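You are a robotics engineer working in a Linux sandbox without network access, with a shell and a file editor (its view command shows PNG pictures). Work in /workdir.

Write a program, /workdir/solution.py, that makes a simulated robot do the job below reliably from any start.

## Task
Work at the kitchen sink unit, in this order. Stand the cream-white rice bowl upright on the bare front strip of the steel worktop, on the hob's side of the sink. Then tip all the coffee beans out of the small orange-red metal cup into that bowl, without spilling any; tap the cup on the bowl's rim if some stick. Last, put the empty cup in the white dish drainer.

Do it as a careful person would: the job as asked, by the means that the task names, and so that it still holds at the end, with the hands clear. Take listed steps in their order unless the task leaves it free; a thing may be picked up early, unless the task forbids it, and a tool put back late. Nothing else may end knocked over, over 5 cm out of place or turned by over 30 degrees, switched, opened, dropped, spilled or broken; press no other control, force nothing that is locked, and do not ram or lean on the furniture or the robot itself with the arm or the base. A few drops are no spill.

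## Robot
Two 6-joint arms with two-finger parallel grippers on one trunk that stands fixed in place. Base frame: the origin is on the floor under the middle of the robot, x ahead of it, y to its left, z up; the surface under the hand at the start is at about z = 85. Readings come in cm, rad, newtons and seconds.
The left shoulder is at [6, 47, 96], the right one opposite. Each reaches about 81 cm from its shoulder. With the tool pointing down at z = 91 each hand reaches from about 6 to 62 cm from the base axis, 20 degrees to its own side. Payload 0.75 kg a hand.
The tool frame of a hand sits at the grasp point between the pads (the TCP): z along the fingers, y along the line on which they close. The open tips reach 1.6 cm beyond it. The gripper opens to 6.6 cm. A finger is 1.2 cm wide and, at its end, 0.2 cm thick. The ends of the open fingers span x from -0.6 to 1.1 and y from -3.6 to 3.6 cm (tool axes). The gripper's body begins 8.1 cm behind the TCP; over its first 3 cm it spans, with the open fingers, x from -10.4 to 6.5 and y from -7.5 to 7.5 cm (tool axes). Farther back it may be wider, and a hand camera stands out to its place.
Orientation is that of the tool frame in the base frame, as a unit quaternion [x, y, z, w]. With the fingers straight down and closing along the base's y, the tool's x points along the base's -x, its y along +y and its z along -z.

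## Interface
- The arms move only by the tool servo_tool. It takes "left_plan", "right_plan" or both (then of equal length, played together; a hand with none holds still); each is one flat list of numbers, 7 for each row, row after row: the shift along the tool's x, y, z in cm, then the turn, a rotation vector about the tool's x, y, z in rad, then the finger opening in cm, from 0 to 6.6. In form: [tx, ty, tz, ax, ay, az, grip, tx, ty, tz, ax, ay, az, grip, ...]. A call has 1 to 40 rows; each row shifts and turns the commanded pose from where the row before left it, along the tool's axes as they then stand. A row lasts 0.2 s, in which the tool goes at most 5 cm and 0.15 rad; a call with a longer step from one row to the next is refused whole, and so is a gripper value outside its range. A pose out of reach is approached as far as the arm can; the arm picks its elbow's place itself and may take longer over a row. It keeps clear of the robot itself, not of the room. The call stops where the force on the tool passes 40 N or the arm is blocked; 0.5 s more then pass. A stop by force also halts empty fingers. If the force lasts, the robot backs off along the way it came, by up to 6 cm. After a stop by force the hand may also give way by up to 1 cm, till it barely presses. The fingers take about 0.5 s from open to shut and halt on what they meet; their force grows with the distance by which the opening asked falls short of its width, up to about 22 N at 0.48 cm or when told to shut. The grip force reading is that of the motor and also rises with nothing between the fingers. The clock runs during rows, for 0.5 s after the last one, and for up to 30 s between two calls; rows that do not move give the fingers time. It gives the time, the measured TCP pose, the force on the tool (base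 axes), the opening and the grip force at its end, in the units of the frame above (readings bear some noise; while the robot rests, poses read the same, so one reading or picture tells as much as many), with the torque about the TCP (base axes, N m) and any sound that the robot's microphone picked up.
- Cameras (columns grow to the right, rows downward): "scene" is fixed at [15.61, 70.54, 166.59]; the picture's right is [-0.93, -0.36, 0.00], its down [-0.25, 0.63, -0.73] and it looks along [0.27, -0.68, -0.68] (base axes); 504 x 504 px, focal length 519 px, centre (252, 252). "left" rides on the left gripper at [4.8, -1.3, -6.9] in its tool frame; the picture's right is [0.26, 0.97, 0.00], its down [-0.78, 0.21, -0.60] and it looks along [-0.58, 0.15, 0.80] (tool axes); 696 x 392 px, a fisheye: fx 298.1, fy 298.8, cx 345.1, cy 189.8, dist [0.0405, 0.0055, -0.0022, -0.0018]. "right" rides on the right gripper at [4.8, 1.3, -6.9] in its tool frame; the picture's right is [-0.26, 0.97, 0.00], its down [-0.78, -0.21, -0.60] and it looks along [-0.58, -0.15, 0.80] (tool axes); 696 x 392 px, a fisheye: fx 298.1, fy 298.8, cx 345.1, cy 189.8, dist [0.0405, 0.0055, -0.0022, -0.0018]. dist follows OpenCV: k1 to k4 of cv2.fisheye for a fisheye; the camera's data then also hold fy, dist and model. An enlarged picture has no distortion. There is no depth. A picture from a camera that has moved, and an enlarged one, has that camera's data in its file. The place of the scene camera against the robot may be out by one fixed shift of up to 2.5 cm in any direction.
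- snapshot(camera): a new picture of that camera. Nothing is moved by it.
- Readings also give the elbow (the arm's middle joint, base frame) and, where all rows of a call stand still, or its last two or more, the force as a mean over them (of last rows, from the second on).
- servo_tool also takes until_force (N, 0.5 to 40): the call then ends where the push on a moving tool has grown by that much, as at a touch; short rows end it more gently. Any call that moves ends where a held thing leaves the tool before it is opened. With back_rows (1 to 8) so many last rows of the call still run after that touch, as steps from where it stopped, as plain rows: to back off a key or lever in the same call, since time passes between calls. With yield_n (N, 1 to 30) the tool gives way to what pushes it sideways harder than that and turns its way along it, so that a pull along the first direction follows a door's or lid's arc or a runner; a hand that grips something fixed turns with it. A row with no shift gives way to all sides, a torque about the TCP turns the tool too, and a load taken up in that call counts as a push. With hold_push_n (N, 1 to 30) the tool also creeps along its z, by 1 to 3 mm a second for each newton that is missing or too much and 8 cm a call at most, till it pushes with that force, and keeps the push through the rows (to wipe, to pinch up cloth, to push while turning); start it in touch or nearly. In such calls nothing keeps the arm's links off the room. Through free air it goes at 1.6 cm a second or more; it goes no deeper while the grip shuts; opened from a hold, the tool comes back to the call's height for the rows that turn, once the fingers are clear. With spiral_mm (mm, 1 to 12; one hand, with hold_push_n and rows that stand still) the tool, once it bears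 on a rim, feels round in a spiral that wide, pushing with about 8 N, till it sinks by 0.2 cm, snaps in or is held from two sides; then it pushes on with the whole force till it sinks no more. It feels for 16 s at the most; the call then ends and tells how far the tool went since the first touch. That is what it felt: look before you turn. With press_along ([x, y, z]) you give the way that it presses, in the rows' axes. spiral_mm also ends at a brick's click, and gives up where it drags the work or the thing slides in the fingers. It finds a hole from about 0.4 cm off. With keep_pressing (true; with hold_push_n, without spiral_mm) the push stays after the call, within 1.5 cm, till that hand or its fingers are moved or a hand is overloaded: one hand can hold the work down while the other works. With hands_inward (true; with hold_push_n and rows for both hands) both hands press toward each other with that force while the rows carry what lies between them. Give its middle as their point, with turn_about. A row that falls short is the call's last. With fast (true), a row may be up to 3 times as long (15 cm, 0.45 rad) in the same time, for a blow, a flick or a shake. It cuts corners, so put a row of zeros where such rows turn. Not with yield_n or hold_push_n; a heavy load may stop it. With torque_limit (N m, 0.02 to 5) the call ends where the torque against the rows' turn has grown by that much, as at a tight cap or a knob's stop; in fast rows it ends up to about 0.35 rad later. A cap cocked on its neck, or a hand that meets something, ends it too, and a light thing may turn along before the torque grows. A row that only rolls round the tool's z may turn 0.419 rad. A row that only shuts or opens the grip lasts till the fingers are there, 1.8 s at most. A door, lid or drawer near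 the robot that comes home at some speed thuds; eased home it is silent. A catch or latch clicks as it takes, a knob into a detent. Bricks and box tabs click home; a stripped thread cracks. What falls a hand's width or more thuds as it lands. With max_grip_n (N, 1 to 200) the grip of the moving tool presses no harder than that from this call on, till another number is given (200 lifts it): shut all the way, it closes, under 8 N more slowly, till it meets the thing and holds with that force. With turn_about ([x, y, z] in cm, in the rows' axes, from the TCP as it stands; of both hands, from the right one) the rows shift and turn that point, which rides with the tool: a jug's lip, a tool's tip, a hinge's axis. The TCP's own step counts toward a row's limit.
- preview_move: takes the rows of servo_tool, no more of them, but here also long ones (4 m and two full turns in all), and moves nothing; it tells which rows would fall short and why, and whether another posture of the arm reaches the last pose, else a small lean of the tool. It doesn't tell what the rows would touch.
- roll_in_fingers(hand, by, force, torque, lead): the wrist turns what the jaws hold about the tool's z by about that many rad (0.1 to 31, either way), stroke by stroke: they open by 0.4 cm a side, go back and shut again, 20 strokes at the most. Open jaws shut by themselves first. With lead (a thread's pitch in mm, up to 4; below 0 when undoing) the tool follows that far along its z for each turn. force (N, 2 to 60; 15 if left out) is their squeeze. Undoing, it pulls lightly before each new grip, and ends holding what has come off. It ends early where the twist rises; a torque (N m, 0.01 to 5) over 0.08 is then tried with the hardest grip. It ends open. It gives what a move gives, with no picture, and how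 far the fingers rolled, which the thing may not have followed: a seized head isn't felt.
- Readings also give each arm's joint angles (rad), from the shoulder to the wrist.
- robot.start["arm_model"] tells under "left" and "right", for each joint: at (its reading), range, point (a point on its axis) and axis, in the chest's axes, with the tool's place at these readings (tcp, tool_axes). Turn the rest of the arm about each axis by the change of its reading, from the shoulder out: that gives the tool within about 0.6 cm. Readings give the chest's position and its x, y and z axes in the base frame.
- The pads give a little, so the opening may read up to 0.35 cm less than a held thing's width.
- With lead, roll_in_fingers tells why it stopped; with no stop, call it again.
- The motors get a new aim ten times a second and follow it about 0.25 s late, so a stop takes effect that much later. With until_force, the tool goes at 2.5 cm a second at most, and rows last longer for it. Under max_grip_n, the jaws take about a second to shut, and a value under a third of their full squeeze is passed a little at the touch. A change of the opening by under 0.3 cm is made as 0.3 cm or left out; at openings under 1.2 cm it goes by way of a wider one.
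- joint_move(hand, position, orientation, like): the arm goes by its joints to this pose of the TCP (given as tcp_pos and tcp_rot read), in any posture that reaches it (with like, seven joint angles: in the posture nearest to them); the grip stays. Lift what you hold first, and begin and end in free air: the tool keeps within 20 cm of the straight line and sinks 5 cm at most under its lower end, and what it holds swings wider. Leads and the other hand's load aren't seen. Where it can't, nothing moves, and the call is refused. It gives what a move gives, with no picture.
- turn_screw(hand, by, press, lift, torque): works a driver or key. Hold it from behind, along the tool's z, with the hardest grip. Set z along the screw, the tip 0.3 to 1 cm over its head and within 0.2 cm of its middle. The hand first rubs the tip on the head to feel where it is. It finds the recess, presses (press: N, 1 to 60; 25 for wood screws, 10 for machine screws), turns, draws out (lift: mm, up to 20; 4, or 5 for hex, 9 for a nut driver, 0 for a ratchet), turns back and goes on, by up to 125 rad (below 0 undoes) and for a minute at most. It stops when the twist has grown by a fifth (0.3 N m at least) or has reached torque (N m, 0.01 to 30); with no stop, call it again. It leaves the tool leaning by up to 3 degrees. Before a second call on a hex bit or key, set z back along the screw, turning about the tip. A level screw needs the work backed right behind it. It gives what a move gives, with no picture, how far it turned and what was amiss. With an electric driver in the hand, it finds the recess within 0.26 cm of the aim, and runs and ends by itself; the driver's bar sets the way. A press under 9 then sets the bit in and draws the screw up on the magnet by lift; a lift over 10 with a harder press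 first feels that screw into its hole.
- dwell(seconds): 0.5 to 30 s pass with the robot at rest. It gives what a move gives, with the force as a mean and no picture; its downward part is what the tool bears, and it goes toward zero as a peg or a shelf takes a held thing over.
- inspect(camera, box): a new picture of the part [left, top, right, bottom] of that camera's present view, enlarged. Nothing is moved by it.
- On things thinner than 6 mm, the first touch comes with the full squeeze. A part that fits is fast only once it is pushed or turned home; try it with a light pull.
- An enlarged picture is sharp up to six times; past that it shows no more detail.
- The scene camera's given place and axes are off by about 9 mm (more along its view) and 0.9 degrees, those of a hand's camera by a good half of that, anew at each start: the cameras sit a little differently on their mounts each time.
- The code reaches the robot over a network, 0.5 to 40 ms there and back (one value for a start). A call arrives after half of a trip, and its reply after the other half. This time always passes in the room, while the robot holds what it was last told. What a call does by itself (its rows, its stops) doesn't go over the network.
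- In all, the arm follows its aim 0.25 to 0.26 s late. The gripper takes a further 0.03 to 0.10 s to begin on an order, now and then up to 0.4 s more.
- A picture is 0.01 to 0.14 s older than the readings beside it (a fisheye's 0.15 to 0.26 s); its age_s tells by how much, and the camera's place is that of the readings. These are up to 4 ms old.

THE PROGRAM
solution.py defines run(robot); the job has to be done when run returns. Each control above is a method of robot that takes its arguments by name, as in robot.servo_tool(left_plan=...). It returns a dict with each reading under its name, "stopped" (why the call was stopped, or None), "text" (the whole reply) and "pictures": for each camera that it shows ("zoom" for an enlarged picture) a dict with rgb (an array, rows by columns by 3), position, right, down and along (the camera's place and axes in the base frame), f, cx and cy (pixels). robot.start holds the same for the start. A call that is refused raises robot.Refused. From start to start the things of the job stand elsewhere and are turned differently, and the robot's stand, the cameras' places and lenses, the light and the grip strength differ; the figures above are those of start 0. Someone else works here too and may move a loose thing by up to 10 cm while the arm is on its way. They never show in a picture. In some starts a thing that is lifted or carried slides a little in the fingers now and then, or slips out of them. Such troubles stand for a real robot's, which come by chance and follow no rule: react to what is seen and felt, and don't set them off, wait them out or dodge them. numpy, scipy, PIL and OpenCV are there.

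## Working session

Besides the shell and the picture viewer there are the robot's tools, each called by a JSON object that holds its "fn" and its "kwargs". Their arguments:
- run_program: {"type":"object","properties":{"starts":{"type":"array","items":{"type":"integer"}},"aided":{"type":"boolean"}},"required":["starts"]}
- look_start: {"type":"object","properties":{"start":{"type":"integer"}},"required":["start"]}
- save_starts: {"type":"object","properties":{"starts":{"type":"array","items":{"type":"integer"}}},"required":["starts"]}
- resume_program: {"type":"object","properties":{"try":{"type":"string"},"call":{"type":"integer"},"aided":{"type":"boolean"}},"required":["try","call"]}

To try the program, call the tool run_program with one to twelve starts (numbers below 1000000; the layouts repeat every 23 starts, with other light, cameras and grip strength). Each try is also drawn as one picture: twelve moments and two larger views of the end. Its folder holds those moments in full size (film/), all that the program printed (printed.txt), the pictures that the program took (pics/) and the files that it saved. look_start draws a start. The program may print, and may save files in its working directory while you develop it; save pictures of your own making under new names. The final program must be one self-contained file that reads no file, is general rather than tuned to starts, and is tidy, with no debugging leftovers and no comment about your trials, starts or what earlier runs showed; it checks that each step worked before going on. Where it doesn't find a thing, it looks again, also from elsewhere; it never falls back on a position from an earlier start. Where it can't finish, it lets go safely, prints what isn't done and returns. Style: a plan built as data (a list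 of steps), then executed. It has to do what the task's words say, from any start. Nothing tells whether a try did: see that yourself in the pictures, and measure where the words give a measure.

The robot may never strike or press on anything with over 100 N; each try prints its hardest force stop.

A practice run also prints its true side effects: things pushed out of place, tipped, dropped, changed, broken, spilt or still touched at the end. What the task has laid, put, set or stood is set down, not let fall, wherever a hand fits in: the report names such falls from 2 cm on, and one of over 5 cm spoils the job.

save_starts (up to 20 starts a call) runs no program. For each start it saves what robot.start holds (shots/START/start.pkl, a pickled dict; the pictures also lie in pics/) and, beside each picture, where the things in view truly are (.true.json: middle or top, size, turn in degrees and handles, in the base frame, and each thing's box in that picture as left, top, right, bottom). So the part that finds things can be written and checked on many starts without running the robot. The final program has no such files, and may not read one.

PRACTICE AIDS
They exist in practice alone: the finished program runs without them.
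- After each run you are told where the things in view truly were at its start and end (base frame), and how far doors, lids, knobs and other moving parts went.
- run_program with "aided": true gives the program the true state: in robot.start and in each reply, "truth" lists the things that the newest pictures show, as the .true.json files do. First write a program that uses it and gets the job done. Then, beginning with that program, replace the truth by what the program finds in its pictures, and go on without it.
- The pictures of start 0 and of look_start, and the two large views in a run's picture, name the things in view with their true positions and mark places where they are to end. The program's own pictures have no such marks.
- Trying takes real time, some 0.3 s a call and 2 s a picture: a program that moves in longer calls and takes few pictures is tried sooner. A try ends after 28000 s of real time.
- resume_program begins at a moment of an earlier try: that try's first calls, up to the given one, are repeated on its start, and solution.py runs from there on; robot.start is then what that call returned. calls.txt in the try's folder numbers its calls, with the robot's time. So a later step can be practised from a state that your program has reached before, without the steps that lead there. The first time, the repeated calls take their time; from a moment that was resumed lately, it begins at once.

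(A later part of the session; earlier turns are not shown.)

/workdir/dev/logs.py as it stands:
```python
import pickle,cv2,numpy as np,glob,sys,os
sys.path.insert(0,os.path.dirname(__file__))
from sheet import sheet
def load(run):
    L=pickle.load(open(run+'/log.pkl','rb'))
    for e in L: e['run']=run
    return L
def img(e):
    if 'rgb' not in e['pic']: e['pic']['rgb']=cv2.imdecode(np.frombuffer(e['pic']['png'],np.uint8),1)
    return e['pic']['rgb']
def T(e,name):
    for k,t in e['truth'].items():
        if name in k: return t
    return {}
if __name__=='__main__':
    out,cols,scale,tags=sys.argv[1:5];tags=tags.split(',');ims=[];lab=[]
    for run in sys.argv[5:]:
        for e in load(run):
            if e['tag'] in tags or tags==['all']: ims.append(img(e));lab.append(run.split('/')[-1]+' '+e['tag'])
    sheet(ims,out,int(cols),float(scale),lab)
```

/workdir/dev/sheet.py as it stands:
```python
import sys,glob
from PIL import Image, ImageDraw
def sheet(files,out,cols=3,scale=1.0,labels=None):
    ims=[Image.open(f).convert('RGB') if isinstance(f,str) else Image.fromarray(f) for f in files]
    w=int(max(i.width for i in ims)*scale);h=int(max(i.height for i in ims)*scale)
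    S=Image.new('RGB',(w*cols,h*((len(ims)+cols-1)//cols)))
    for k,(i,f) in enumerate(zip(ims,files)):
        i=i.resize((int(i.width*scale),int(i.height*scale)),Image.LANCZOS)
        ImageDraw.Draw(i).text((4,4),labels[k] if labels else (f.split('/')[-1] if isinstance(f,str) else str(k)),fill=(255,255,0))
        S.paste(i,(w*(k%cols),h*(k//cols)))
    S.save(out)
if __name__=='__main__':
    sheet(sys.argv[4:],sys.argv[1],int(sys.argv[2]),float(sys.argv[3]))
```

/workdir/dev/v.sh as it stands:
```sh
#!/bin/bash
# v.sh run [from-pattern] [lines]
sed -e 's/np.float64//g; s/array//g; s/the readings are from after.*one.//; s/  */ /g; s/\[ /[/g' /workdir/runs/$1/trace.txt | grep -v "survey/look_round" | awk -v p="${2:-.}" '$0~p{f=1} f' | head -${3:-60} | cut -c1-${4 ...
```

{"fn": "run_program", "kwargs": {"starts": [1,2,3,4,5,6,7,8,9,10], "aided": true}}

```text
start 1: the program ran to its end; ended at 289 s after 217 calls; force stops 0; side effects: none; picture: runs/019_start1/film.png
truly, at the start (base frame, cm): rice bowl middle [51.0, 2.9, 89.0], turned 0.0 degrees; steel worktop top [32.0, -28.0, 85.0], turned 0.0 degrees; coffee bean cup middle [27.3, 0.9, 87.7], turned 137.0 degrees; dish drainer middle [54.7, 2.7, 90.1], turned 8.0 degrees; induction hob lower button middle [41.7, -33.2, 86.6], slid to -0.0 (shut 0.0, open 0.2); induction hob higher button middle [41.7, -37.2, 86.6], slid to -0.0 (shut 0.0, open 0.2); induction hob power button middle [41.7, -42.2, 86.6], slid to -0.0 (shut 0.0, open 0.2); drip tub middle [54.7, 2.7, 89.6], turned 8.0 degrees; kitchen tap spout middle [58.8, 34.3, 97.7], turned to 0.0 degrees (shut -35.0, open 35.0)
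truly, at the end (base frame, cm): rice bowl middle [32.3, -29.0, 88.0], turned -74.0 degrees; steel worktop top [32.0, -28.0, 85.0], turned 0.0 degrees; coffee bean cup middle [57.1, 4.6, 88.6], turned 135.0 degrees; dish drainer middle [54.7, 2.7, 90.1], turned 8.0 degrees; induction hob power button middle [41.7, -42.2, 86.6], slid to -0.0 (shut 0.0, open 0.2); induction hob higher button middle [41.7, -37.2, 86.6], slid to -0.0 (shut 0.0, open 0.2); kitchen light switch middle [21.3, -78.3, 122.3], turned to 5.0 degrees (shut -5.0, open 5.0); induction hob lower button middle [41.7, -33.2, 86.6], slid to -0.0 (shut 0.0, open 0.2); kitchen tap spout middle [58.8, 34.3, 97.7], turned to 0.0 degrees (shut -35.0, open 35.0)
truly, parts that move: induction hob lower button slides from 0 (shut) to 2 (open) mm: -0 at the start, -0 to -0 on the way, -0 at the end; induction hob higher button slides from 0 (shut) to 2 (open) mm: -0 at the start, -0 to -0 on the way, -0 at the end; induction hob power button slides from 0 (shut) to 2 (open) mm: -0 at the start, -0 to -0 on the way, -0 at the end; kitchen tap spout turns from -35 (shut) to 35 (open) degrees: 0 at the start, 0 to 0 on the way, 0 at the end; kitchen tap lever turns from 0 (shut) to 25 (open) degrees: -0 at the start, -0 to -0 on the way, -0 at the end; kitchen tap heat collar turns from -40 (shut) to 40 (open) degrees: -0 at the start, -0 to -0 on the way, -0 at the end; window crescent latch turns from 0 (shut) to 170 (open) degrees: -0 at the start, -0 to -0 on the way, -0 at the end; kitchen light switch turns from -5 (shut) to 5 (open) degrees: 5 at the start, 5 to 5 on the way, 5 at the end
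scenario 1
Trouble, trying to take the bowl: the bowl is not between the fingers.
The job is done.

start 2: the program ran to its end; ended at 235 s after 167 calls; force stops 0; side effects: table bowl2 was dropped, not set down; picture: runs/019_start2/film.png
truly, at the start (base frame, cm): rice bowl middle [51.0, -7.1, 89.0], turned 0.0 degrees; steel worktop top [32.0, -38.0, 85.0], turned 0.0 degrees; coffee bean cup middle [28.2, -4.4, 87.5], turned 148.0 degrees; dish drainer middle [54.7, -7.3, 90.1], turned 8.0 degrees; induction hob lower button middle [41.7, -43.2, 86.6], slid to -0.0 (shut 0.0, open 0.2); induction hob higher button middle [41.7, -47.2, 86.6], slid to -0.0 (shut 0.0, open 0.2); kitchen tap spout middle [58.8, 24.3, 97.7], turned to 0.0 degrees (shut -35.0, open 35.0); drip tub middle [54.7, -7.3, 89.6], turned 8.0 degrees; induction hob power button middle [41.7, -52.2, 86.6], slid to -0.0 (shut 0.0, open 0.2)
truly, at the end (base frame, cm): rice bowl middle [31.2, -37.0, 88.0], turned -114.0 degrees; steel worktop top [32.0, -38.0, 85.0], turned 0.0 degrees; coffee bean cup middle [59.7, -9.3, 88.5], turned 108.0 degrees; dish drainer middle [54.7, -7.3, 90.1], turned 8.0 degrees; induction hob lower button middle [41.7, -43.2, 86.6], slid to -0.0 (shut 0.0, open 0.2); induction hob higher button middle [41.7, -47.2, 86.6], slid to -0.0 (shut 0.0, open 0.2); induction hob power button middle [41.7, -52.2, 86.6], slid to -0.0 (shut 0.0, open 0.2); kitchen tap spout middle [58.8, 24.3, 97.7], turned to 0.0 degrees (shut -35.0, open 35.0); kitchen light switch middle [21.3, -88.3, 122.3], turned to 5.0 degrees (shut -5.0, open 5.0)
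truly, parts that move: induction hob lower button slides from 0 (shut) to 2 (open) mm: -0 at the start, -0 to -0 on the way, -0 at the end; induction hob higher button slides from 0 (shut) to 2 (open) mm: -0 at the start, -0 to -0 on the way, -0 at the end; kitchen tap spout turns from -35 (shut) to 35 (open) degrees: 0 at the start, 0 to 0 on the way, 0 at the end; induction hob power button slides from 0 (shut) to 2 (open) mm: -0 at the start, -0 to -0 on the way, -0 at the end; kitchen tap lever turns from 0 (shut) to 25 (open) degrees: -0 at the start, -0 to -0 on the way, -0 at the end; kitchen tap heat collar turns from -40 (shut) to 40 (open) degrees: -0 at the start, -0 to -0 on the way, -0 at the end; window crescent latch turns from 0 (shut) to 170 (open) degrees: -0 at the start, -0 to -0 on the way, -0 at the end; kitchen light switch turns from -5 (shut) to 5 (open) degrees: 5 at the start, 5 to 5 on the way, 5 at the end
scenario 2
Trouble, trying to stand the bowl on the front strip: the bowl is not between the fingers.
The job is done.

start 3: the program ran to its end; ended at 398 s after 265 calls; force stops 0; side effects: none; picture: runs/019_start3/film.png
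truly, at the start (base frame, cm): rice bowl middle [56.0, 2.9, 89.0], turned 0.0 degrees; steel worktop top [37.0, -28.0, 85.0], turned 0.0 degrees; coffee bean cup middle [33.8, -0.7, 87.5], turned -176.0 degrees; dish drainer middle [59.7, 2.7, 90.1], turned 8.0 degrees; induction hob lower button middle [46.7, -33.2, 86.6], slid to -0.0 (shut 0.0, open 0.2); induction hob higher button middle [46.7, -37.2, 86.6], slid to -0.0 (shut 0.0, open 0.2); drip tub middle [59.7, 2.7, 89.6], turned 8.0 degrees
truly, at the end (base frame, cm): rice bowl middle [37.5, -28.1, 88.0], turned 14.0 degrees; steel worktop top [37.0, -28.0, 85.0], turned 0.0 degrees; coffee bean cup middle [40.8, -4.6, 87.5], turned 35.0 degrees; dish drainer middle [59.7, 2.7, 90.1], turned 8.0 degrees; induction hob power button middle [46.7, -42.2, 86.6], slid to -0.0 (shut 0.0, open 0.2); induction hob higher button middle [46.7, -37.2, 86.6], slid to -0.0 (shut 0.0, open 0.2); induction hob lower button middle [46.7, -33.2, 86.6], slid to -0.0 (shut 0.0, open 0.2); kitchen tap spout middle [63.8, 34.3, 97.7], turned to 0.0 degrees (shut -35.0, open 35.0)
truly, parts that move: induction hob lower button slides from 0 (shut) to 2 (open) mm: -0 at the start, -0 to -0 on the way, -0 at the end; induction hob higher button slides from 0 (shut) to 2 (open) mm: -0 at the start, -0 to -0 on the way, -0 at the end; kitchen tap spout turns from -35 (shut) to 35 (open) degrees: 0 at the start, 0 to 0 on the way, 0 at the end; induction hob power button slides from 0 (shut) to 2 (open) mm: -0 at the start, -0 to -0 on the way, -0 at the end; kitchen tap lever turns from 0 (shut) to 25 (open) degrees: -0 at the start, -0 to -0 on the way, -0 at the end; kitchen light switch turns from -5 (shut) to 5 (open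) degrees: 5 at the start, 5 to 5 on the way, 5 at the end; kitchen tap heat collar turns from -40 (shut) to 40 (open) degrees: -0 at the start, -0 to -0 on the way, -0 at the end
scenario 3
Trouble, trying to take the cup: the cup is not between the fingers.
Trouble, trying to take the cup: the right arm has no way to grip the cup.
Trouble, trying to take the cup: the left arm has no way to pour into the bowl.
Trouble, trying to take the cup: the right arm has no way to grip the cup.
Trouble, trying to take the cup: the left arm has no way to pour into the bowl.
Not done: take the cup; tip the beans into the bowl; get the last bean out of the cup; put the cup in the drainer; see the beans in the bowl.

start 4: the program ran to its end; ended at 251 s after 191 calls; force stops 0; side effects: none; picture: runs/019_start4/film.png
truly, at the start (base frame, cm): rice bowl middle [56.0, -2.1, 89.0], turned 0.0 degrees; steel worktop top [37.0, -33.0, 85.0], turned 0.0 degrees; coffee bean cup middle [33.6, -4.1, 87.5], turned 123.0 degrees; dish drainer middle [59.7, -2.3, 90.1], turned 8.0 degrees; kitchen tap spout middle [63.8, 29.3, 97.7], turned to 0.0 degrees (shut -35.0, open 35.0); induction hob lower button middle [46.7, -38.2, 86.6], slid to -0.0 (shut 0.0, open 0.2)
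truly, at the end (base frame, cm): rice bowl middle [37.8, -33.5, 88.0], turned -53.0 degrees; coffee bean cup middle [62.7, 1.3, 88.7], turned 138.0 degrees; dish drainer middle [59.7, -2.3, 90.1], turned 8.0 degrees; induction hob higher button middle [46.7, -42.2, 86.6], slid to -0.0 (shut 0.0, open 0.2); induction hob power button middle [46.7, -47.2, 86.6], slid to -0.0 (shut 0.0, open 0.2); induction hob lower button middle [46.7, -38.2, 86.6], slid to -0.0 (shut 0.0, open 0.2); kitchen light switch middle [26.3, -83.3, 122.3], turned to 5.0 degrees (shut -5.0, open 5.0)
truly, parts that move: kitchen tap spout turns from -35 (shut) to 35 (open) degrees: 0 at the start, 0 to 0 on the way, 0 at the end; induction hob lower button slides from 0 (shut) to 2 (open) mm: -0 at the start, -0 to -0 on the way, -0 at the end; induction hob higher button slides from 0 (shut) to 2 (open) mm: -0 at the start, -0 to -0 on the way, -0 at the end; induction hob power button slides from 0 (shut) to 2 (open) mm: -0 at the start, -0 to -0 on the way, -0 at the end; kitchen tap lever turns from 0 (shut) to 25 (open) degrees: -0 at the start, -0 to -0 on the way, -0 at the end; kitchen tap heat collar turns from -40 (shut) to 40 (open) degrees: -0 at the start, -0 to -0 on the way, -0 at the end; kitchen light switch turns from -5 (shut) to 5 (open) degrees: 5 at the start, 5 to 5 on the way, 5 at the end
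scenario 4
The job is done.

start 5: the program ran to its end; ended at 227 s after 168 calls; force stops 0; side effects: bean cup was dropped, not set down; picture: runs/019_start5/film.png
truly, at the start (base frame, cm): rice bowl middle [51.0, -2.1, 89.0], turned 0.0 degrees; steel worktop top [32.0, -33.0, 85.0], turned 0.0 degrees; coffee bean cup middle [27.0, -13.0, 87.7], turned -117.0 degrees; dish drainer middle [54.7, -2.3, 90.1], turned 8.0 degrees; induction hob lower button middle [41.7, -38.2, 86.6], slid to -0.0 (shut 0.0, open 0.2); kitchen tap spout middle [58.8, 29.3, 97.7], turned to 0.0 degrees (shut -35.0, open 35.0); induction hob higher button middle [41.7, -42.2, 86.6], slid to -0.0 (shut 0.0, open 0.2); drip tub middle [54.7, -2.3, 89.6], turned 8.0 degrees; induction hob power button middle [41.7, -47.2, 86.6], slid to -0.0 (shut 0.0, open 0.2)
truly, at the end (base frame, cm): rice bowl middle [32.9, -33.0, 88.0], turned -61.0 degrees; steel worktop top [32.0, -33.0, 85.0], turned 0.0 degrees; coffee bean cup middle [59.8, -0.4, 88.6], turned -132.0 degrees; dish drainer middle [54.7, -2.3, 90.1], turned 8.0 degrees; induction hob higher button middle [41.7, -42.2, 86.6], slid to -0.0 (shut 0.0, open 0.2); induction hob power button middle [41.7, -47.2, 86.6], slid to -0.0 (shut 0.0, open 0.2); induction hob lower button middle [41.7, -38.2, 86.6], slid to -0.0 (shut 0.0, open 0.2); kitchen light switch middle [21.3, -83.3, 122.3], turned to 5.0 degrees (shut -5.0, open 5.0); kitchen tap spout middle [58.8, 29.3, 97.7], turned to 0.0 degrees (shut -35.0, open 35.0)
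truly, parts that move: induction hob lower button slides from 0 (shut) to 2 (open) mm: -0 at the start, -0 to -0 on the way, -0 at the end; kitchen tap spout turns from -35 (shut) to 35 (open) degrees: 0 at the start, 0 to 0 on the way, 0 at the end; induction hob higher button slides from 0 (shut) to 2 (open) mm: -0 at the start, -0 to -0 on the way, -0 at the end; induction hob power button slides from 0 (shut) to 2 (open) mm: -0 at the start, -0 to -0 on the way, -0 at the end; kitchen tap lever turns from 0 (shut) to 25 (open) degrees: -0 at the start, -0 to -0 on the way, -0 at the end; window crescent latch turns from 0 (shut) to 170 (open) degrees: -0 at the start, -0 to -0 on the way, -0 at the end; kitchen tap heat collar turns from -40 (shut) to 40 (open) degrees: -0 at the start, -0 to -0 on the way, -0 at the end; kitchen light switch turns from -5 (shut) to 5 (open) degrees: 5 at the start, 5 to 5 on the way, 5 at the end
scenario 5
Trouble, trying to put the cup in the drainer: the cup is not between the fingers.
The job is done.

start 6: the program ran to its end; ended at 259 s after 191 calls; force stops 0; side effects: none; picture: runs/019_start6/film.png
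truly, at the start (base frame, cm): rice bowl middle [56.0, -7.1, 89.0], turned 0.0 degrees; steel worktop top [37.0, -38.0, 85.0], turned 0.0 degrees; coffee bean cup middle [32.7, -1.5, 87.7], turned -11.0 degrees; dish drainer middle [59.7, -7.3, 90.1], turned 8.0 degrees; induction hob lower button middle [46.7, -43.2, 86.6], slid to -0.0 (shut 0.0, open 0.2); drip tub middle [59.7, -7.3, 89.6], turned 8.0 degrees; kitchen tap spout middle [63.8, 24.3, 97.7], turned to 0.0 degrees (shut -35.0, open 35.0); induction hob higher button middle [46.7, -47.2, 86.6], slid to -0.0 (shut 0.0, open 0.2)
truly, at the end (base frame, cm): rice bowl middle [37.4, -38.3, 88.0], turned -3.0 degrees; steel worktop top [37.0, -38.0, 85.0], turned 0.0 degrees; coffee bean cup middle [62.8, -8.5, 88.5], turned -33.0 degrees; dish drainer middle [59.7, -7.3, 90.1], turned 8.0 degrees; induction hob lower button middle [46.7, -43.2, 86.6], slid to -0.0 (shut 0.0, open 0.2); induction hob higher button middle [46.7, -47.2, 86.6], slid to -0.0 (shut 0.0, open 0.2); induction hob power button middle [46.7, -52.2, 86.6], slid to -0.0 (shut 0.0, open 0.2)
truly, parts that move: induction hob lower button slides from 0 (shut) to 2 (open) mm: -0 at the start, -0 to -0 on the way, -0 at the end; kitchen tap spout turns from -35 (shut) to 35 (open) degrees: 0 at the start, 0 to 0 on the way, 0 at the end; induction hob higher button slides from 0 (shut) to 2 (open) mm: -0 at the start, -0 to -0 on the way, -0 at the end; induction hob power button slides from 0 (shut) to 2 (open) mm: -0 at the start, -0 to -0 on the way, -0 at the end; kitchen tap lever turns from 0 (shut) to 25 (open) degrees: -0 at the start, -0 to -0 on the way, -0 at the end; kitchen tap heat collar turns from -40 (shut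) to 40 (open) degrees: -0 at the start, -0 to -0 on the way, -0 at the end; window crescent latch turns from 0 (shut) to 170 (open) degrees: -0 at the start, -0 to -0 on the way, -0 at the end
scenario 6
The job is done.

start 7: the program ran to its end; ended at 385 s after 301 calls; force stops 0; side effects: none; picture: runs/019_start7/film.png
truly, at the start (base frame, cm): rice bowl middle [51.0, -2.1, 89.0], turned 0.0 degrees; steel worktop top [32.0, -33.0, 85.0], turned 0.0 degrees; coffee bean cup middle [26.9, -8.2, 87.8], turned -113.0 degrees; dish drainer middle [54.7, -2.3, 90.1], turned 8.0 degrees; induction hob lower button middle [41.7, -38.2, 86.6], slid to -0.0 (shut 0.0, open 0.2); kitchen tap spout middle [58.8, 29.3, 97.7], turned to 0.0 degrees (shut -35.0, open 35.0); induction hob higher button middle [41.7, -42.2, 86.6], slid to -0.0 (shut 0.0, open 0.2); drip tub middle [54.7, -2.3, 89.6], turned 8.0 degrees; induction hob power button middle [41.7, -47.2, 86.6], slid to -0.0 (shut 0.0, open 0.2)
truly, at the end (base frame, cm): rice bowl middle [32.7, -34.1, 88.0], turned -71.0 degrees; steel worktop top [32.0, -33.0, 85.0], turned 0.0 degrees; coffee bean cup middle [60.5, -1.2, 88.6], turned -137.0 degrees; dish drainer middle [54.8, -2.3, 90.1], turned 8.0 degrees; induction hob higher button middle [41.7, -42.2, 86.6], slid to -0.0 (shut 0.0, open 0.2); induction hob power button middle [41.7, -47.2, 86.6], slid to -0.0 (shut 0.0, open 0.2); induction hob lower button middle [41.7, -38.2, 86.6], slid to -0.0 (shut 0.0, open 0.2); kitchen light switch middle [21.3, -83.3, 122.3], turned to 5.0 degrees (shut -5.0, open 5.0); kitchen tap spout middle [58.8, 29.3, 97.7], turned to 0.0 degrees (shut -35.0, open 35.0)
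truly, parts that move: induction hob lower button slides from 0 (shut) to 2 (open) mm: -0 at the start, -0 to -0 on the way, -0 at the end; kitchen tap spout turns from -35 (shut) to 35 (open) degrees: 0 at the start, 0 to 0 on the way, 0 at the end; induction hob higher button slides from 0 (shut) to 2 (open) mm: -0 at the start, -0 to -0 on the way, -0 at the end; induction hob power button slides from 0 (shut) to 2 (open) mm: -0 at the start, -0 to -0 on the way, -0 at the end; kitchen tap lever turns from 0 (shut) to 25 (open) degrees: -0 at the start, -0 to -0 on the way, -0 at the end; kitchen tap heat collar turns from -40 (shut) to 40 (open) degrees: -0 at the start, -0 to -0 on the way, -0 at the end; window crescent latch turns from 0 (shut) to 170 (open) degrees: -0 at the start, -0 to -0 on the way, -0 at the end; kitchen light switch turns from -5 (shut) to 5 (open) degrees: 5 at the start, 5 to 5 on the way, 5 at the end
scenario 7
Trouble, trying to stand the bowl on the front strip: forced.
Trouble, trying to tip the beans into the bowl: forced.
The job is done.

start 8: the program ran to its end; ended at 289 s after 209 calls; force stops 0; side effects: none; picture: runs/019_start8/film.png
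truly, at the start (base frame, cm): rice bowl middle [56.0, 2.9, 89.0], turned 0.0 degrees; steel worktop top [37.0, -28.0, 85.0], turned 0.0 degrees; coffee bean cup middle [32.6, -16.5, 87.7], turned -137.0 degrees; dish drainer middle [59.7, 2.7, 90.1], turned 8.0 degrees; induction hob lower button middle [46.7, -33.2, 86.6], slid to -0.0 (shut 0.0, open 0.2); induction hob higher button middle [46.7, -37.2, 86.6], slid to -0.0 (shut 0.0, open 0.2); kitchen tap spout middle [63.8, 34.3, 97.7], turned to 0.0 degrees (shut -35.0, open 35.0); induction hob power button middle [46.7, -42.2, 86.6], slid to -0.0 (shut 0.0, open 0.2)
truly, at the end (base frame, cm): rice bowl middle [37.5, -36.1, 88.0], turned 0.0 degrees; steel worktop top [37.0, -28.0, 85.0], turned 0.0 degrees; coffee bean cup middle [59.1, 5.6, 88.7], turned -89.0 degrees; dish drainer middle [59.7, 2.7, 90.1], turned 8.0 degrees; kitchen light switch middle [26.3, -78.3, 122.3], turned to 5.0 degrees (shut -5.0, open 5.0); induction hob power button middle [46.7, -42.2, 86.6], slid to -0.0 (shut 0.0, open 0.2); induction hob higher button middle [46.7, -37.2, 86.6], slid to -0.0 (shut 0.0, open 0.2); induction hob lower button middle [46.7, -33.2, 86.6], slid to -0.0 (shut 0.0, open 0.2); kitchen tap spout middle [63.8, 34.3, 97.7], turned to 0.0 degrees (shut -35.0, open 35.0)
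truly, parts that move: induction hob lower button slides from 0 (shut) to 2 (open) mm: -0 at the start, -0 to -0 on the way, -0 at the end; induction hob higher button slides from 0 (shut) to 2 (open) mm: -0 at the start, -0 to -0 on the way, -0 at the end; kitchen tap spout turns from -35 (shut) to 35 (open) degrees: 0 at the start, 0 to 0 on the way, 0 at the end; induction hob power button slides from 0 (shut) to 2 (open) mm: -0 at the start, -0 to -0 on the way, -0 at the end; kitchen tap lever turns from 0 (shut) to 25 (open) degrees: -0 at the start, -0 to -0 on the way, -0 at the end; kitchen light switch turns from -5 (shut) to 5 (open) degrees: 5 at the start, 5 to 5 on the way, 5 at the end
scenario 8
Trouble, trying to take the bowl: the bowl is no longer where it was.
Trouble, trying to take the cup: the cup is no longer where it was.
The job is done.

start 9: the program ran to its end; ended at 273 s after 205 calls; force stops 0; side effects: none; picture: runs/019_start9/film.png
truly, at the start (base frame, cm): rice bowl middle [56.0, -2.1, 89.0], turned 0.0 degrees; steel worktop top [37.0, -33.0, 85.0], turned 0.0 degrees; coffee bean cup middle [31.6, -4.0, 87.8], turned 94.0 degrees; dish drainer middle [59.7, -2.3, 90.1], turned 8.0 degrees; induction hob lower button middle [46.7, -38.2, 86.6], slid to -0.0 (shut 0.0, open 0.2); induction hob higher button middle [46.7, -42.2, 86.6], slid to -0.0 (shut 0.0, open 0.2); kitchen tap spout middle [63.8, 29.3, 97.7], turned to 0.0 degrees (shut -35.0, open 35.0); induction hob power button middle [46.7, -47.2, 86.6], slid to -0.0 (shut 0.0, open 0.2)
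truly, at the end (base frame, cm): rice bowl middle [38.3, -32.6, 88.0], turned 0.0 degrees; steel worktop top [37.0, -33.0, 85.0], turned 0.0 degrees; coffee bean cup middle [62.5, -1.9, 88.6], turned 97.0 degrees; dish drainer middle [59.7, -2.3, 90.1], turned 8.0 degrees; induction hob higher button middle [46.7, -42.2, 86.6], slid to -0.0 (shut 0.0, open 0.2); induction hob power button middle [46.7, -47.2, 86.6], slid to -0.0 (shut 0.0, open 0.2); induction hob lower button middle [46.7, -38.2, 86.6], slid to -0.0 (shut 0.0, open 0.2); kitchen light switch middle [26.3, -83.3, 122.3], turned to 5.0 degrees (shut -5.0, open 5.0)
truly, parts that move: induction hob lower button slides from 0 (shut) to 2 (open) mm: -0 at the start, -0 to -0 on the way, -0 at the end; induction hob higher button slides from 0 (shut) to 2 (open) mm: -0 at the start, -0 to -0 on the way, -0 at the end; kitchen tap spout turns from -35 (shut) to 35 (open) degrees: 0 at the start, 0 to 0 on the way, 0 at the end; induction hob power button slides from 0 (shut) to 2 (open) mm: -0 at the start, -0 to -0 on the way, -0 at the end; window crescent latch turns from 0 (shut) to 170 (open) degrees: -0 at the start, -0 to -0 on the way, -0 at the end; kitchen tap lever turns from 0 (shut) to 25 (open) degrees: -0 at the start, -0 to -0 on the way, -0 at the end; kitchen light switch turns from -5 (shut) to 5 (open) degrees: 5 at the start, 5 to 5 on the way, 5 at the end
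scenario 9
Trouble, trying to take the bowl: the bowl is no longer where it was.
The job is done.

start 10: the program ran to its end; ended at 258 s after 193 calls; force stops 0; side effects: none; picture: runs/019_start10/film.png
truly, at the start (base frame, cm): rice bowl middle [51.0, 2.9, 89.0], turned 0.0 degrees; steel worktop top [32.0, -28.0, 85.0], turned 0.0 degrees; coffee bean cup middle [29.3, 6.6, 87.5], turned -16.0 degrees; dish drainer middle [54.7, 2.7, 90.1], turned 8.0 degrees; induction hob lower button middle [41.7, -33.2, 86.6], slid to -0.0 (shut 0.0, open 0.2); drip tub middle [54.7, 2.7, 89.6], turned 8.0 degrees; induction hob higher button middle [41.7, -37.2, 86.6], slid to -0.0 (shut 0.0, open 0.2); kitchen tap spout middle [58.8, 34.3, 97.7], turned to 0.0 degrees (shut -35.0, open 35.0); induction hob power button middle [41.7, -42.2, 86.6], slid to -0.0 (shut 0.0, open 0.2)
truly, at the end (base frame, cm): rice bowl middle [33.1, -28.3, 88.0], turned -48.0 degrees; steel worktop top [32.0, -28.0, 85.0], turned 0.0 degrees; coffee bean cup middle [57.4, 5.0, 88.6], turned -13.0 degrees; dish drainer middle [54.7, 2.7, 90.1], turned 8.0 degrees; induction hob power button middle [41.7, -42.2, 86.6], slid to -0.0 (shut 0.0, open 0.2); induction hob higher button middle [41.7, -37.2, 86.6], slid to -0.0 (shut 0.0, open 0.2); kitchen light switch middle [21.3, -78.3, 122.3], turned to 5.0 degrees (shut -5.0, open 5.0); induction hob lower button middle [41.7, -33.2, 86.6], slid to -0.0 (shut 0.0, open 0.2)
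truly, parts that move: induction hob lower button slides from 0 (shut) to 2 (open) mm: -0 at the start, -0 to -0 on the way, -0 at the end; induction hob higher button slides from 0 (shut) to 2 (open) mm: -0 at the start, -0 to -0 on the way, -0 at the end; kitchen tap spout turns from -35 (shut) to 35 (open) degrees: 0 at the start, 0 to 0 on the way, 0 at the end; induction hob power button slides from 0 (shut) to 2 (open) mm: -0 at the start, -0 to -0 on the way, -0 at the end; kitchen tap lever turns from 0 (shut) to 25 (open) degrees: -0 at the start, -0 to -0 on the way, -0 at the end; window crescent latch turns from 0 (shut) to 170 (open) degrees: -0 at the start, -0 to -0 on the way, -0 at the end; kitchen tap heat collar turns from -40 (shut) to 40 (open) degrees: -0 at the start, -0 to -0 on the way, -0 at the end; kitchen light switch turns from -5 (shut) to 5 (open) degrees: 5 at the start, 5 to 5 on the way, 5 at the end
scenario 10
The job is done.
```

```bash
cd /workdir; dev/v.sh 019_start3 "FORCED" 22 200; echo; dev/v.sh 019_start9 "take_bowl/locate" 32 200 | grep -v PLAN
```

```text
>>> FORCED DROP of cup [33.51 -1.15 91.38]
105 r 147.2 take_cup p [33.54 -1.14 91.42] -goal [-0.02 -0.18 -1.9 ] F [1. -1. 0.] gap 6.56 B [37.5, -28.1, 88.0] 0 C [33.2, -0.8, 87.5] 0
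106 r 149.2 take_cup p [33.56 -1.11 91.54] -goal [-0. -0.15 -1.78] F [2. 4. 1.] gap 0.0 B [37.5, -28.1, 88.0] 0 C [40.8, -4.6, 87.5] 0
107 r 150.1 take_cup/check_grip p [33.55 -1.11 91.53] -goal [-0.01 -0.15 -1.79] F [0. 3. 1.] gap 0.0 B [37.5, -28.1, 88.0] 0 C [40.8, -4.6, 87.5] 0
>>> Trouble, trying to take the cup: the cup is not between the fingers.
108 r 152.4 recover/move p [33.6 -0.99 97.75] -goal [0.05 -0.03 -1.75] F [1. -2. -8.] gap 3.5 B [37.5, -28.1, 88.0] 0 C [40.8, -4.6, 87.5] 0
109 r 157.2 take_cup/locate/make_out/travel/move p [35.64 -3.82 101.47] -goal [-0.05 -0.08 0.16] F [-18. -19. -10.] gap 6.6 B [37.5, -28.1, 88.0] 0 C [40.8, -4.6, 87.5] 0
110 r 158.2 take_cup/locate/make_out p [35.65 -3.81 101.48] -goal [-0.04 -0.07 0.17] F [-17. -18. -8.] gap 6.6 B [37.5, -28.1, 88.0] 0 C [40.8, -4.6, 87.5] 0
111 PIC 21 take_cup/locate/make_out
 fit [40.71 -4.86 90.18] tilt 6 shift [-0.79 1.14 0.08] support [0.79]
 fit [34.38 -0.13 90.31] tilt 0 shift [0.79 0.94 -0.01] support [0.03]
 fit [43.79 -6.57 86.28] tilt 91 shift [-0.26 -0.57 -2.04] support [0.48]
 fit [43.29 -3.97 87.72] tilt 70 shift [-0.42 0.75 -0.6 ] support [0.31]
 fit [43.12 -4.1 85.76] tilt 67 shift [0.35 -0.31 -2.56] support [0.46]
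 fit [41.92 -3.46 86.06] tilt 75 shift [0.42 -0.01 -2.26] support [0.45]
 fit [41.17 -3.87 85.58] tilt 69 shift [0.94 -0.08 -2.74] support [0.47]
 fit [40.4 -4.78 85.63] tilt 66 shift [1.11 -0.06 -2.69] support [0.57]
 fit [39.35 -5.71 85.72] tilt 82 shift [0.4 0.29 -2.6 ] support [0.56]
 fit [39.67 -7.16 85.51] tilt 75 shift [0.38 0.12 -2.81] support [0.45]
 fit [39.08 -7.37 89.25] tilt 81 shift [-1.15 0.84 0.93] support [0.38]
 fit [41.37 -7.87 83.74] tilt 114 shift [-0.13 0.68 -4.58] support [0.47]
 fit [43.42 -7.71 83.68] tilt 106 shift [0.64 0.5 -4.64] support [0.58]

36 r 52.0 take_bowl/locate/make_out/travel/move p [51.08 -7.31 103.63] -goal [-0.1 0.04 0.62] F [5. 4. 8.] gap 6.6 B [56.0, -2.1, 89.0] 1 C [31.6, -4.0, 87.8] 6
37 r 53.0 take_bowl/locate/make_out p [51.08 -7.31 103.59] -goal [-0.1 0.04 0.58] F [4. 5. 8.] gap 6.6 B [56.0, -2.1, 89.0] 1 C [31.6, -4.0, 87.8] 6
38 PIC 12 take_bowl/locate/make_out
 fit [56.82 -2.17 92.02] tilt 2 shift [0.07 -0.17 0.02] support [0.92]
 fit [56.53 -2.25 92.15] tilt 1 shift [-0.04 -0.07 0.05] support [0.95]
 NOTE bowl [56.53 -2.25 92.15] tilt 1 true [56.0, -2.1, 89.0]
39 r 58.9 take_bowl/pick_up/travel/move p [50.49 -7.36 99.51] -goal [0.06 0. 0.65] F [5. 4. 8.] gap 6.6 B [56.0, -2.1, 89.0] 1 C [31.6, -4.0, 87.8] 6
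40 r 60.1 take_bowl/pick_up/track p [50.47 -7.35 98.8 ] -goal [0.04 0.01 -0.06] F [6. 5. 7.] gap 3.51 B [56.0, -2.1, 89.0] 1 C [31.6, -4.0, 87.8] 6
41 r 61.0 take_bowl/pick_up p [50.46 -7.34 98.76] -goal [0.03 0.02 -0.1 ] F [6. 5. 7.] gap 3.51 B [56.0, -2.1, 89.0] 1 C [31.6, -4.0, 87.8] 6
42 PIC 13 take_bowl/pick_up
 fit [56.73 -2.1 91.86] tilt 3 shift [0.2 0.15 -0.29] support [0.82]
43 r 62.1 take_bowl/pick_up/track p [50.83 -7. 97.64] -goal [-0.04 -0.02 0.32] F [5. 3. 8.] gap 3.51 B [56.0, -2.1, 89.0] 1 C [31.6, -4.0, 87.8] 6
44 r 63.0 take_bowl/pick_up/track p [51.28 -6.61 95.78] -goal [-0.03 0. 0.01] F [1. 1. 6.] gap 3.51 B [56.0, -2.1, 89.0] 1 C [31.6, -4.0, 87.8] 6
45 r 63.7 take_bowl/pick_up/track p [51.51 -6.42 94.9 ] -goal [-0.02 0.01 -0.09] F [-3. -2. 5.] gap 3.51 B [56.0, -2.1, 89.0] 1 C [31.6, -4.0, 87.8] 6
46 r 64.6 take_bowl/pick_up p [51.51 -6.42 94.86] -goal [-0.02 0.01 -0.13] F [-4. -3. 4.] gap 3.51 B [56.0, -2.1, 89.0] 1 C [31.6, -4.0, 87.8] 6
47 PIC 14 take_bowl/pick_up
 fit [56.66 -2.18 92. ] tilt 3 shift [-0.07 -0.08 0.14] support [0.61]
>>> Trouble, trying to take the bowl: the bowl is no longer where it was.
48 r 66.8 recover/move p [51.41 -6.48 99.63] -goal [-0.11 -0.04 0.13] F [-25. -21. -9.] gap 3.51 B [56.0, -2.1, 89.0] 1 C [31.6, -4.0, 87.8] 6
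49 r 71.6 take_bowl/locate/make_out/travel/move p [51.23 -7.07 101.01] -goal [0.08 0.34 -2.05] F [26. 23. 8.] gap 6.6 B [56.0, -2.1, 89.0] 1 C [31.6, -4.0, 87.8] 6
50 r 72.5 take_bowl/locate/make_out p [51.23 -7.08 101.02] -goal [0.08 0.33 -2.04] F [25. 23. 7.] gap 6.6 B [56.0, -2.1, 89.0] 1 C [31.6, -4.0, 87.8] 6
51 PIC 15 take_bowl/locate/make_out
 fit [56.77 -2.2 92.12] tilt 2 shift [0.02 -0.2 0.12] support [0.85]
 fit [56.53 -2.23 92.14] tilt 1 shift [-0. 0.02 -0.01] support [0.9]
 NOTE bowl [56.53 -2.23 92.14] tilt 1 true [56.0, -2.1, 89.0]
```

```bash
cd /workdir; for n in 9 10; do dev/v.sh 019_start$n "." 400 200 | grep "HELD bowl\|TOUCH"; dev/v.sh 019_start$n "stand_bowl/set_down/lower" 16 170 | tail -9; done
```

```text
 HELD bowl [-0.05 -5.11 1.98] lean 21 tilt 1 mid [55.5 -2.98 100.15] true [55.2, -2.9, 99.7] 1
 HELD bowl [-0.03 -5.01 1.56] lean 23 tilt 5 mid [36.49 -33.9 98.62] true [36.6, -33.7, 97.9] 3
 TOUCH 0.46
 TOUCH 0.06
85 r 114.5 stand_bowl/set_down/lower_to_touch p [33.71 -36.77 94.49] -goal [0.09 -0.01 0.51] F [-0. -1. 8.] gap 0.49 B [37.6, -33.0, 91.4] 4 C [31.6, -4.0, 87.8] 6
86 r 115.6 stand_bowl/set_down/lower_to_touch p [33.79 -36.67 93.51] -goal [0.05 0. 0.45] F [2. -0. 7.] gap 0.49 B [37.7, -32.9, 90.4] 3 C [31.6, -4.0, 87.8] 6
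87 r 116.7 stand_bowl/set_down/lower_to_touch p [33.79 -36.47 92.61] -goal [-0.05 0.1 0.46] F [1. -1. 6.] gap 0.49 B [37.7, -32.7, 89.5] 3 C [31.6, -4.0, 87.8] 6
88 r 117.6 stand_bowl/set_down/lower_to_touch p [33.75 -36.44 92.29] -goal [-0.09 0.13 0.44] F [0. 1. 8.] gap 0.49 B [37.7, -32.7, 89.2] 3 C [31.6, -4.0, 87.8] 6
89 r 118.5 stand_bowl/set_down/lower_to_touch p [33.84 -36.44 92.05] -goal [0. 0.14 0.48] F [1. 1. 7.] gap 0.49 B [37.7, -32.6, 89.0] 3 C [31.6, -4.0, 87.8] 6
90 r 119.4 stand_bowl/set_down/lower_to_touch p [33.82 -36.52 91.77] -goal [-0.02 0.05 0.49] F [1. 0. 8.] gap 0.49 B [37.7, -32.7, 88.7] 3 C [31.6, -4.0, 87.8] 6
91 r 120.3 stand_bowl/set_down/lower_to_touch p [33.87 -36.59 91.47] -goal [0.03 -0.01 0.48] F [2. 2. 7.] gap 0.49 B [37.8, -32.8, 88.4] 3 C [31.6, -4.0, 87.8] 6
92 r 121.2 stand_bowl/set_down/lower_to_touch p [33.88 -36.61 91.18] -goal [0.04 -0.04 0.47] F [1. 1. 8.] gap 0.49 B [37.8, -32.8, 88.1] 3 C [31.6, -4.0, 87.8] 6
93 r 122.2 stand_bowl/set_down/lower_to_touch p [34.04 -36.56 91.11] -goal [0.2 0.01 0.7 ] F [0. -1. 14.] gap 0.49 B [37.9, -32.8, 88.1] 4 C [31.6, -4.0, 87.8] 6
 HELD bowl [-0.12 -5.09 2.53] lean 23 tilt 2 mid [50.59 1.59 99.19] true [50.1, 2.5, 99.2] 1
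 HELD bowl [-0.17 -5.09 2.56] lean 23 tilt 1 mid [31.39 -28.63 97.73] true [31.3, -28.2, 97.7] 2
 TOUCH -0.13
 TOUCH -0.38
72 r 97.4 stand_bowl/set_down/lower_to_touch p [26.87 -28.11 94.27] -goal [0.02 0.04 0.42] F [-0. 1. 5.] gap 0.45 B [32.5, -28.4, 91.0] 3 C [29.3, 6.6, 87.5] 0
73 r 98.5 stand_bowl/set_down/lower_to_touch p [27.01 -28.22 93.25] -goal [0.04 -0.04 0.34] F [-1. 0. 5.] gap 0.45 B [32.7, -28.5, 90.0] 3 C [29.3, 6.6, 87.5] 0
74 r 99.4 stand_bowl/set_down/lower_to_touch p [27.04 -28.17 92.94] -goal [0.07 0.01 0.31] F [1. 0. 6.] gap 0.45 B [32.7, -28.5, 89.6] 3 C [29.3, 6.6, 87.5] 0
75 r 100.3 stand_bowl/set_down/lower_to_touch p [27.02 -28.18 92.72] -goal [0.05 -0.01 0.38] F [0. 0. 6.] gap 0.45 B [32.7, -28.4, 89.4] 3 C [29.3, 6.6, 87.5] 0
76 r 101.3 stand_bowl/set_down/lower_to_touch p [27.01 -28.16 92.43] -goal [0.04 0.02 0.38] F [1. 0. 6.] gap 0.45 B [32.7, -28.4, 89.1] 3 C [29.3, 6.6, 87.5] 0
77 r 102.2 stand_bowl/set_down/lower_to_touch p [26.95 -28.19 92.12] -goal [-0.01 -0.02 0.35] F [0. 1. 6.] gap 0.45 B [32.6, -28.5, 88.8] 3 C [29.3, 6.6, 87.5] 0
78 r 103.1 stand_bowl/set_down/lower_to_touch p [26.97 -28.12 91.84] -goal [0. 0.06 0.36] F [0. 1. 5.] gap 0.45 B [32.7, -28.4, 88.5] 3 C [29.3, 6.6, 87.5] 0
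79 r 104.0 stand_bowl/set_down/lower_to_touch p [26.96 -28.23 91.53] -goal [-0. -0.05 0.34] F [0. 1. 5.] gap 0.45 B [32.6, -28.5, 88.2] 3 C [29.3, 6.6, 87.5] 0
80 r 104.9 stand_bowl/set_down/lower_to_touch p [27.04 -28.17 91.35] -goal [0.07 0. 0.45] F [-0. -1. 7.] gap 0.45 B [32.7, -28.5, 88.1] 3 C [29.3, 6.6, 87.5] 0
```

```bash
cd /workdir; dev/v.sh 019_start3 "FORCED" 400 200 | grep "NOTE\|PLAN\|>>>" | head -20; cat runs/01[4-9]*/trace.txt | grep -A1 "PIC .* take_bowl/pick_up" | grep fit | sed 's/.*support \[//; s/\]//' | awk 'NR%2==0' | sort -n | head -20 | tr '\n' ' '; echo; cat runs/01[4-9]*/trace.txt | grep -A1 "PIC .* take_cup/pick_up" | grep fit | sed 's/.*support \[//; s/\]//' | sort -n | head -20 | tr '\n' ' '; python3 dev/logs.py /tmp/s.png 3 0.7 take_cup/locate/make_out runs/019_start3
```

```text
>>> FORCED DROP of cup [33.51 -1.15 91.38]
>>> Trouble, trying to take the cup: the cup is not between the fingers.
 NOTE cup [40.71 -4.86 90.18] tilt 6 true [40.8, -4.6, 87.5]
 PLAN pour right 0.1s (-10, -1)
 PLAN stowage right 0.7s (([59.31, 5.41, 89.4 ]), '50/55')
 PLAN cup_grasp right 0.1s None
>>> Trouble, trying to take the cup: the right arm has no way to grip the cup.
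 NOTE hob [64.44 -29.6 87.4 ] tilt 0 true [37.0, -28.0, 85.0]
 NOTE drainer [61.04 4.05 94.99] tilt 2 true [59.7, 2.7, 90.1]
 NOTE bowl [39.55 -26.99 91.35] tilt 1 true [37.5, -28.1, 88.0]
 NOTE cup [42.36 -3.42 90.45] tilt 1 true [40.8, -4.6, 87.5]
 NOTE cup [42.27 -3.3 90.6 ] tilt 1 true [40.8, -4.6, 87.5]
 PLAN pour left 0.0s None
>>> Trouble, trying to take the cup: the left arm has no way to pour into the bowl.
 NOTE hob [61.8 -31.48 86.52] tilt 1 true [37.0, -28.0, 85.0]
 NOTE drainer [59.69 2.39 94.45] tilt 1 true [59.7, 2.7, 90.1]
 NOTE bowl [37.19 -28.34 90.69] tilt 0 true [37.5, -28.1, 88.0]
 NOTE cup [40.72 -4.99 90.12] tilt 1 true [40.8, -4.6, 87.5]
 NOTE cup [40.82 -4.89 90.43] tilt 1 true [40.8, -4.6, 87.5]
 PLAN pour right 0.1s (-10, -1)
0.64 0.66 0.68 0.68 0.68 0.68 0.69 0.71 0.72 0.72 0.72 0.72 0.72 0.72 0.72 0.73 0.73 0.74 0.75 0.75 
0.17 0.68 0.76 0.78 0.78 0.78 0.79 0.8 0.81 0.81 0.82 0.83 0.83 0.84 0.84 0.84 0.84 0.85 0.85 0.86 
```

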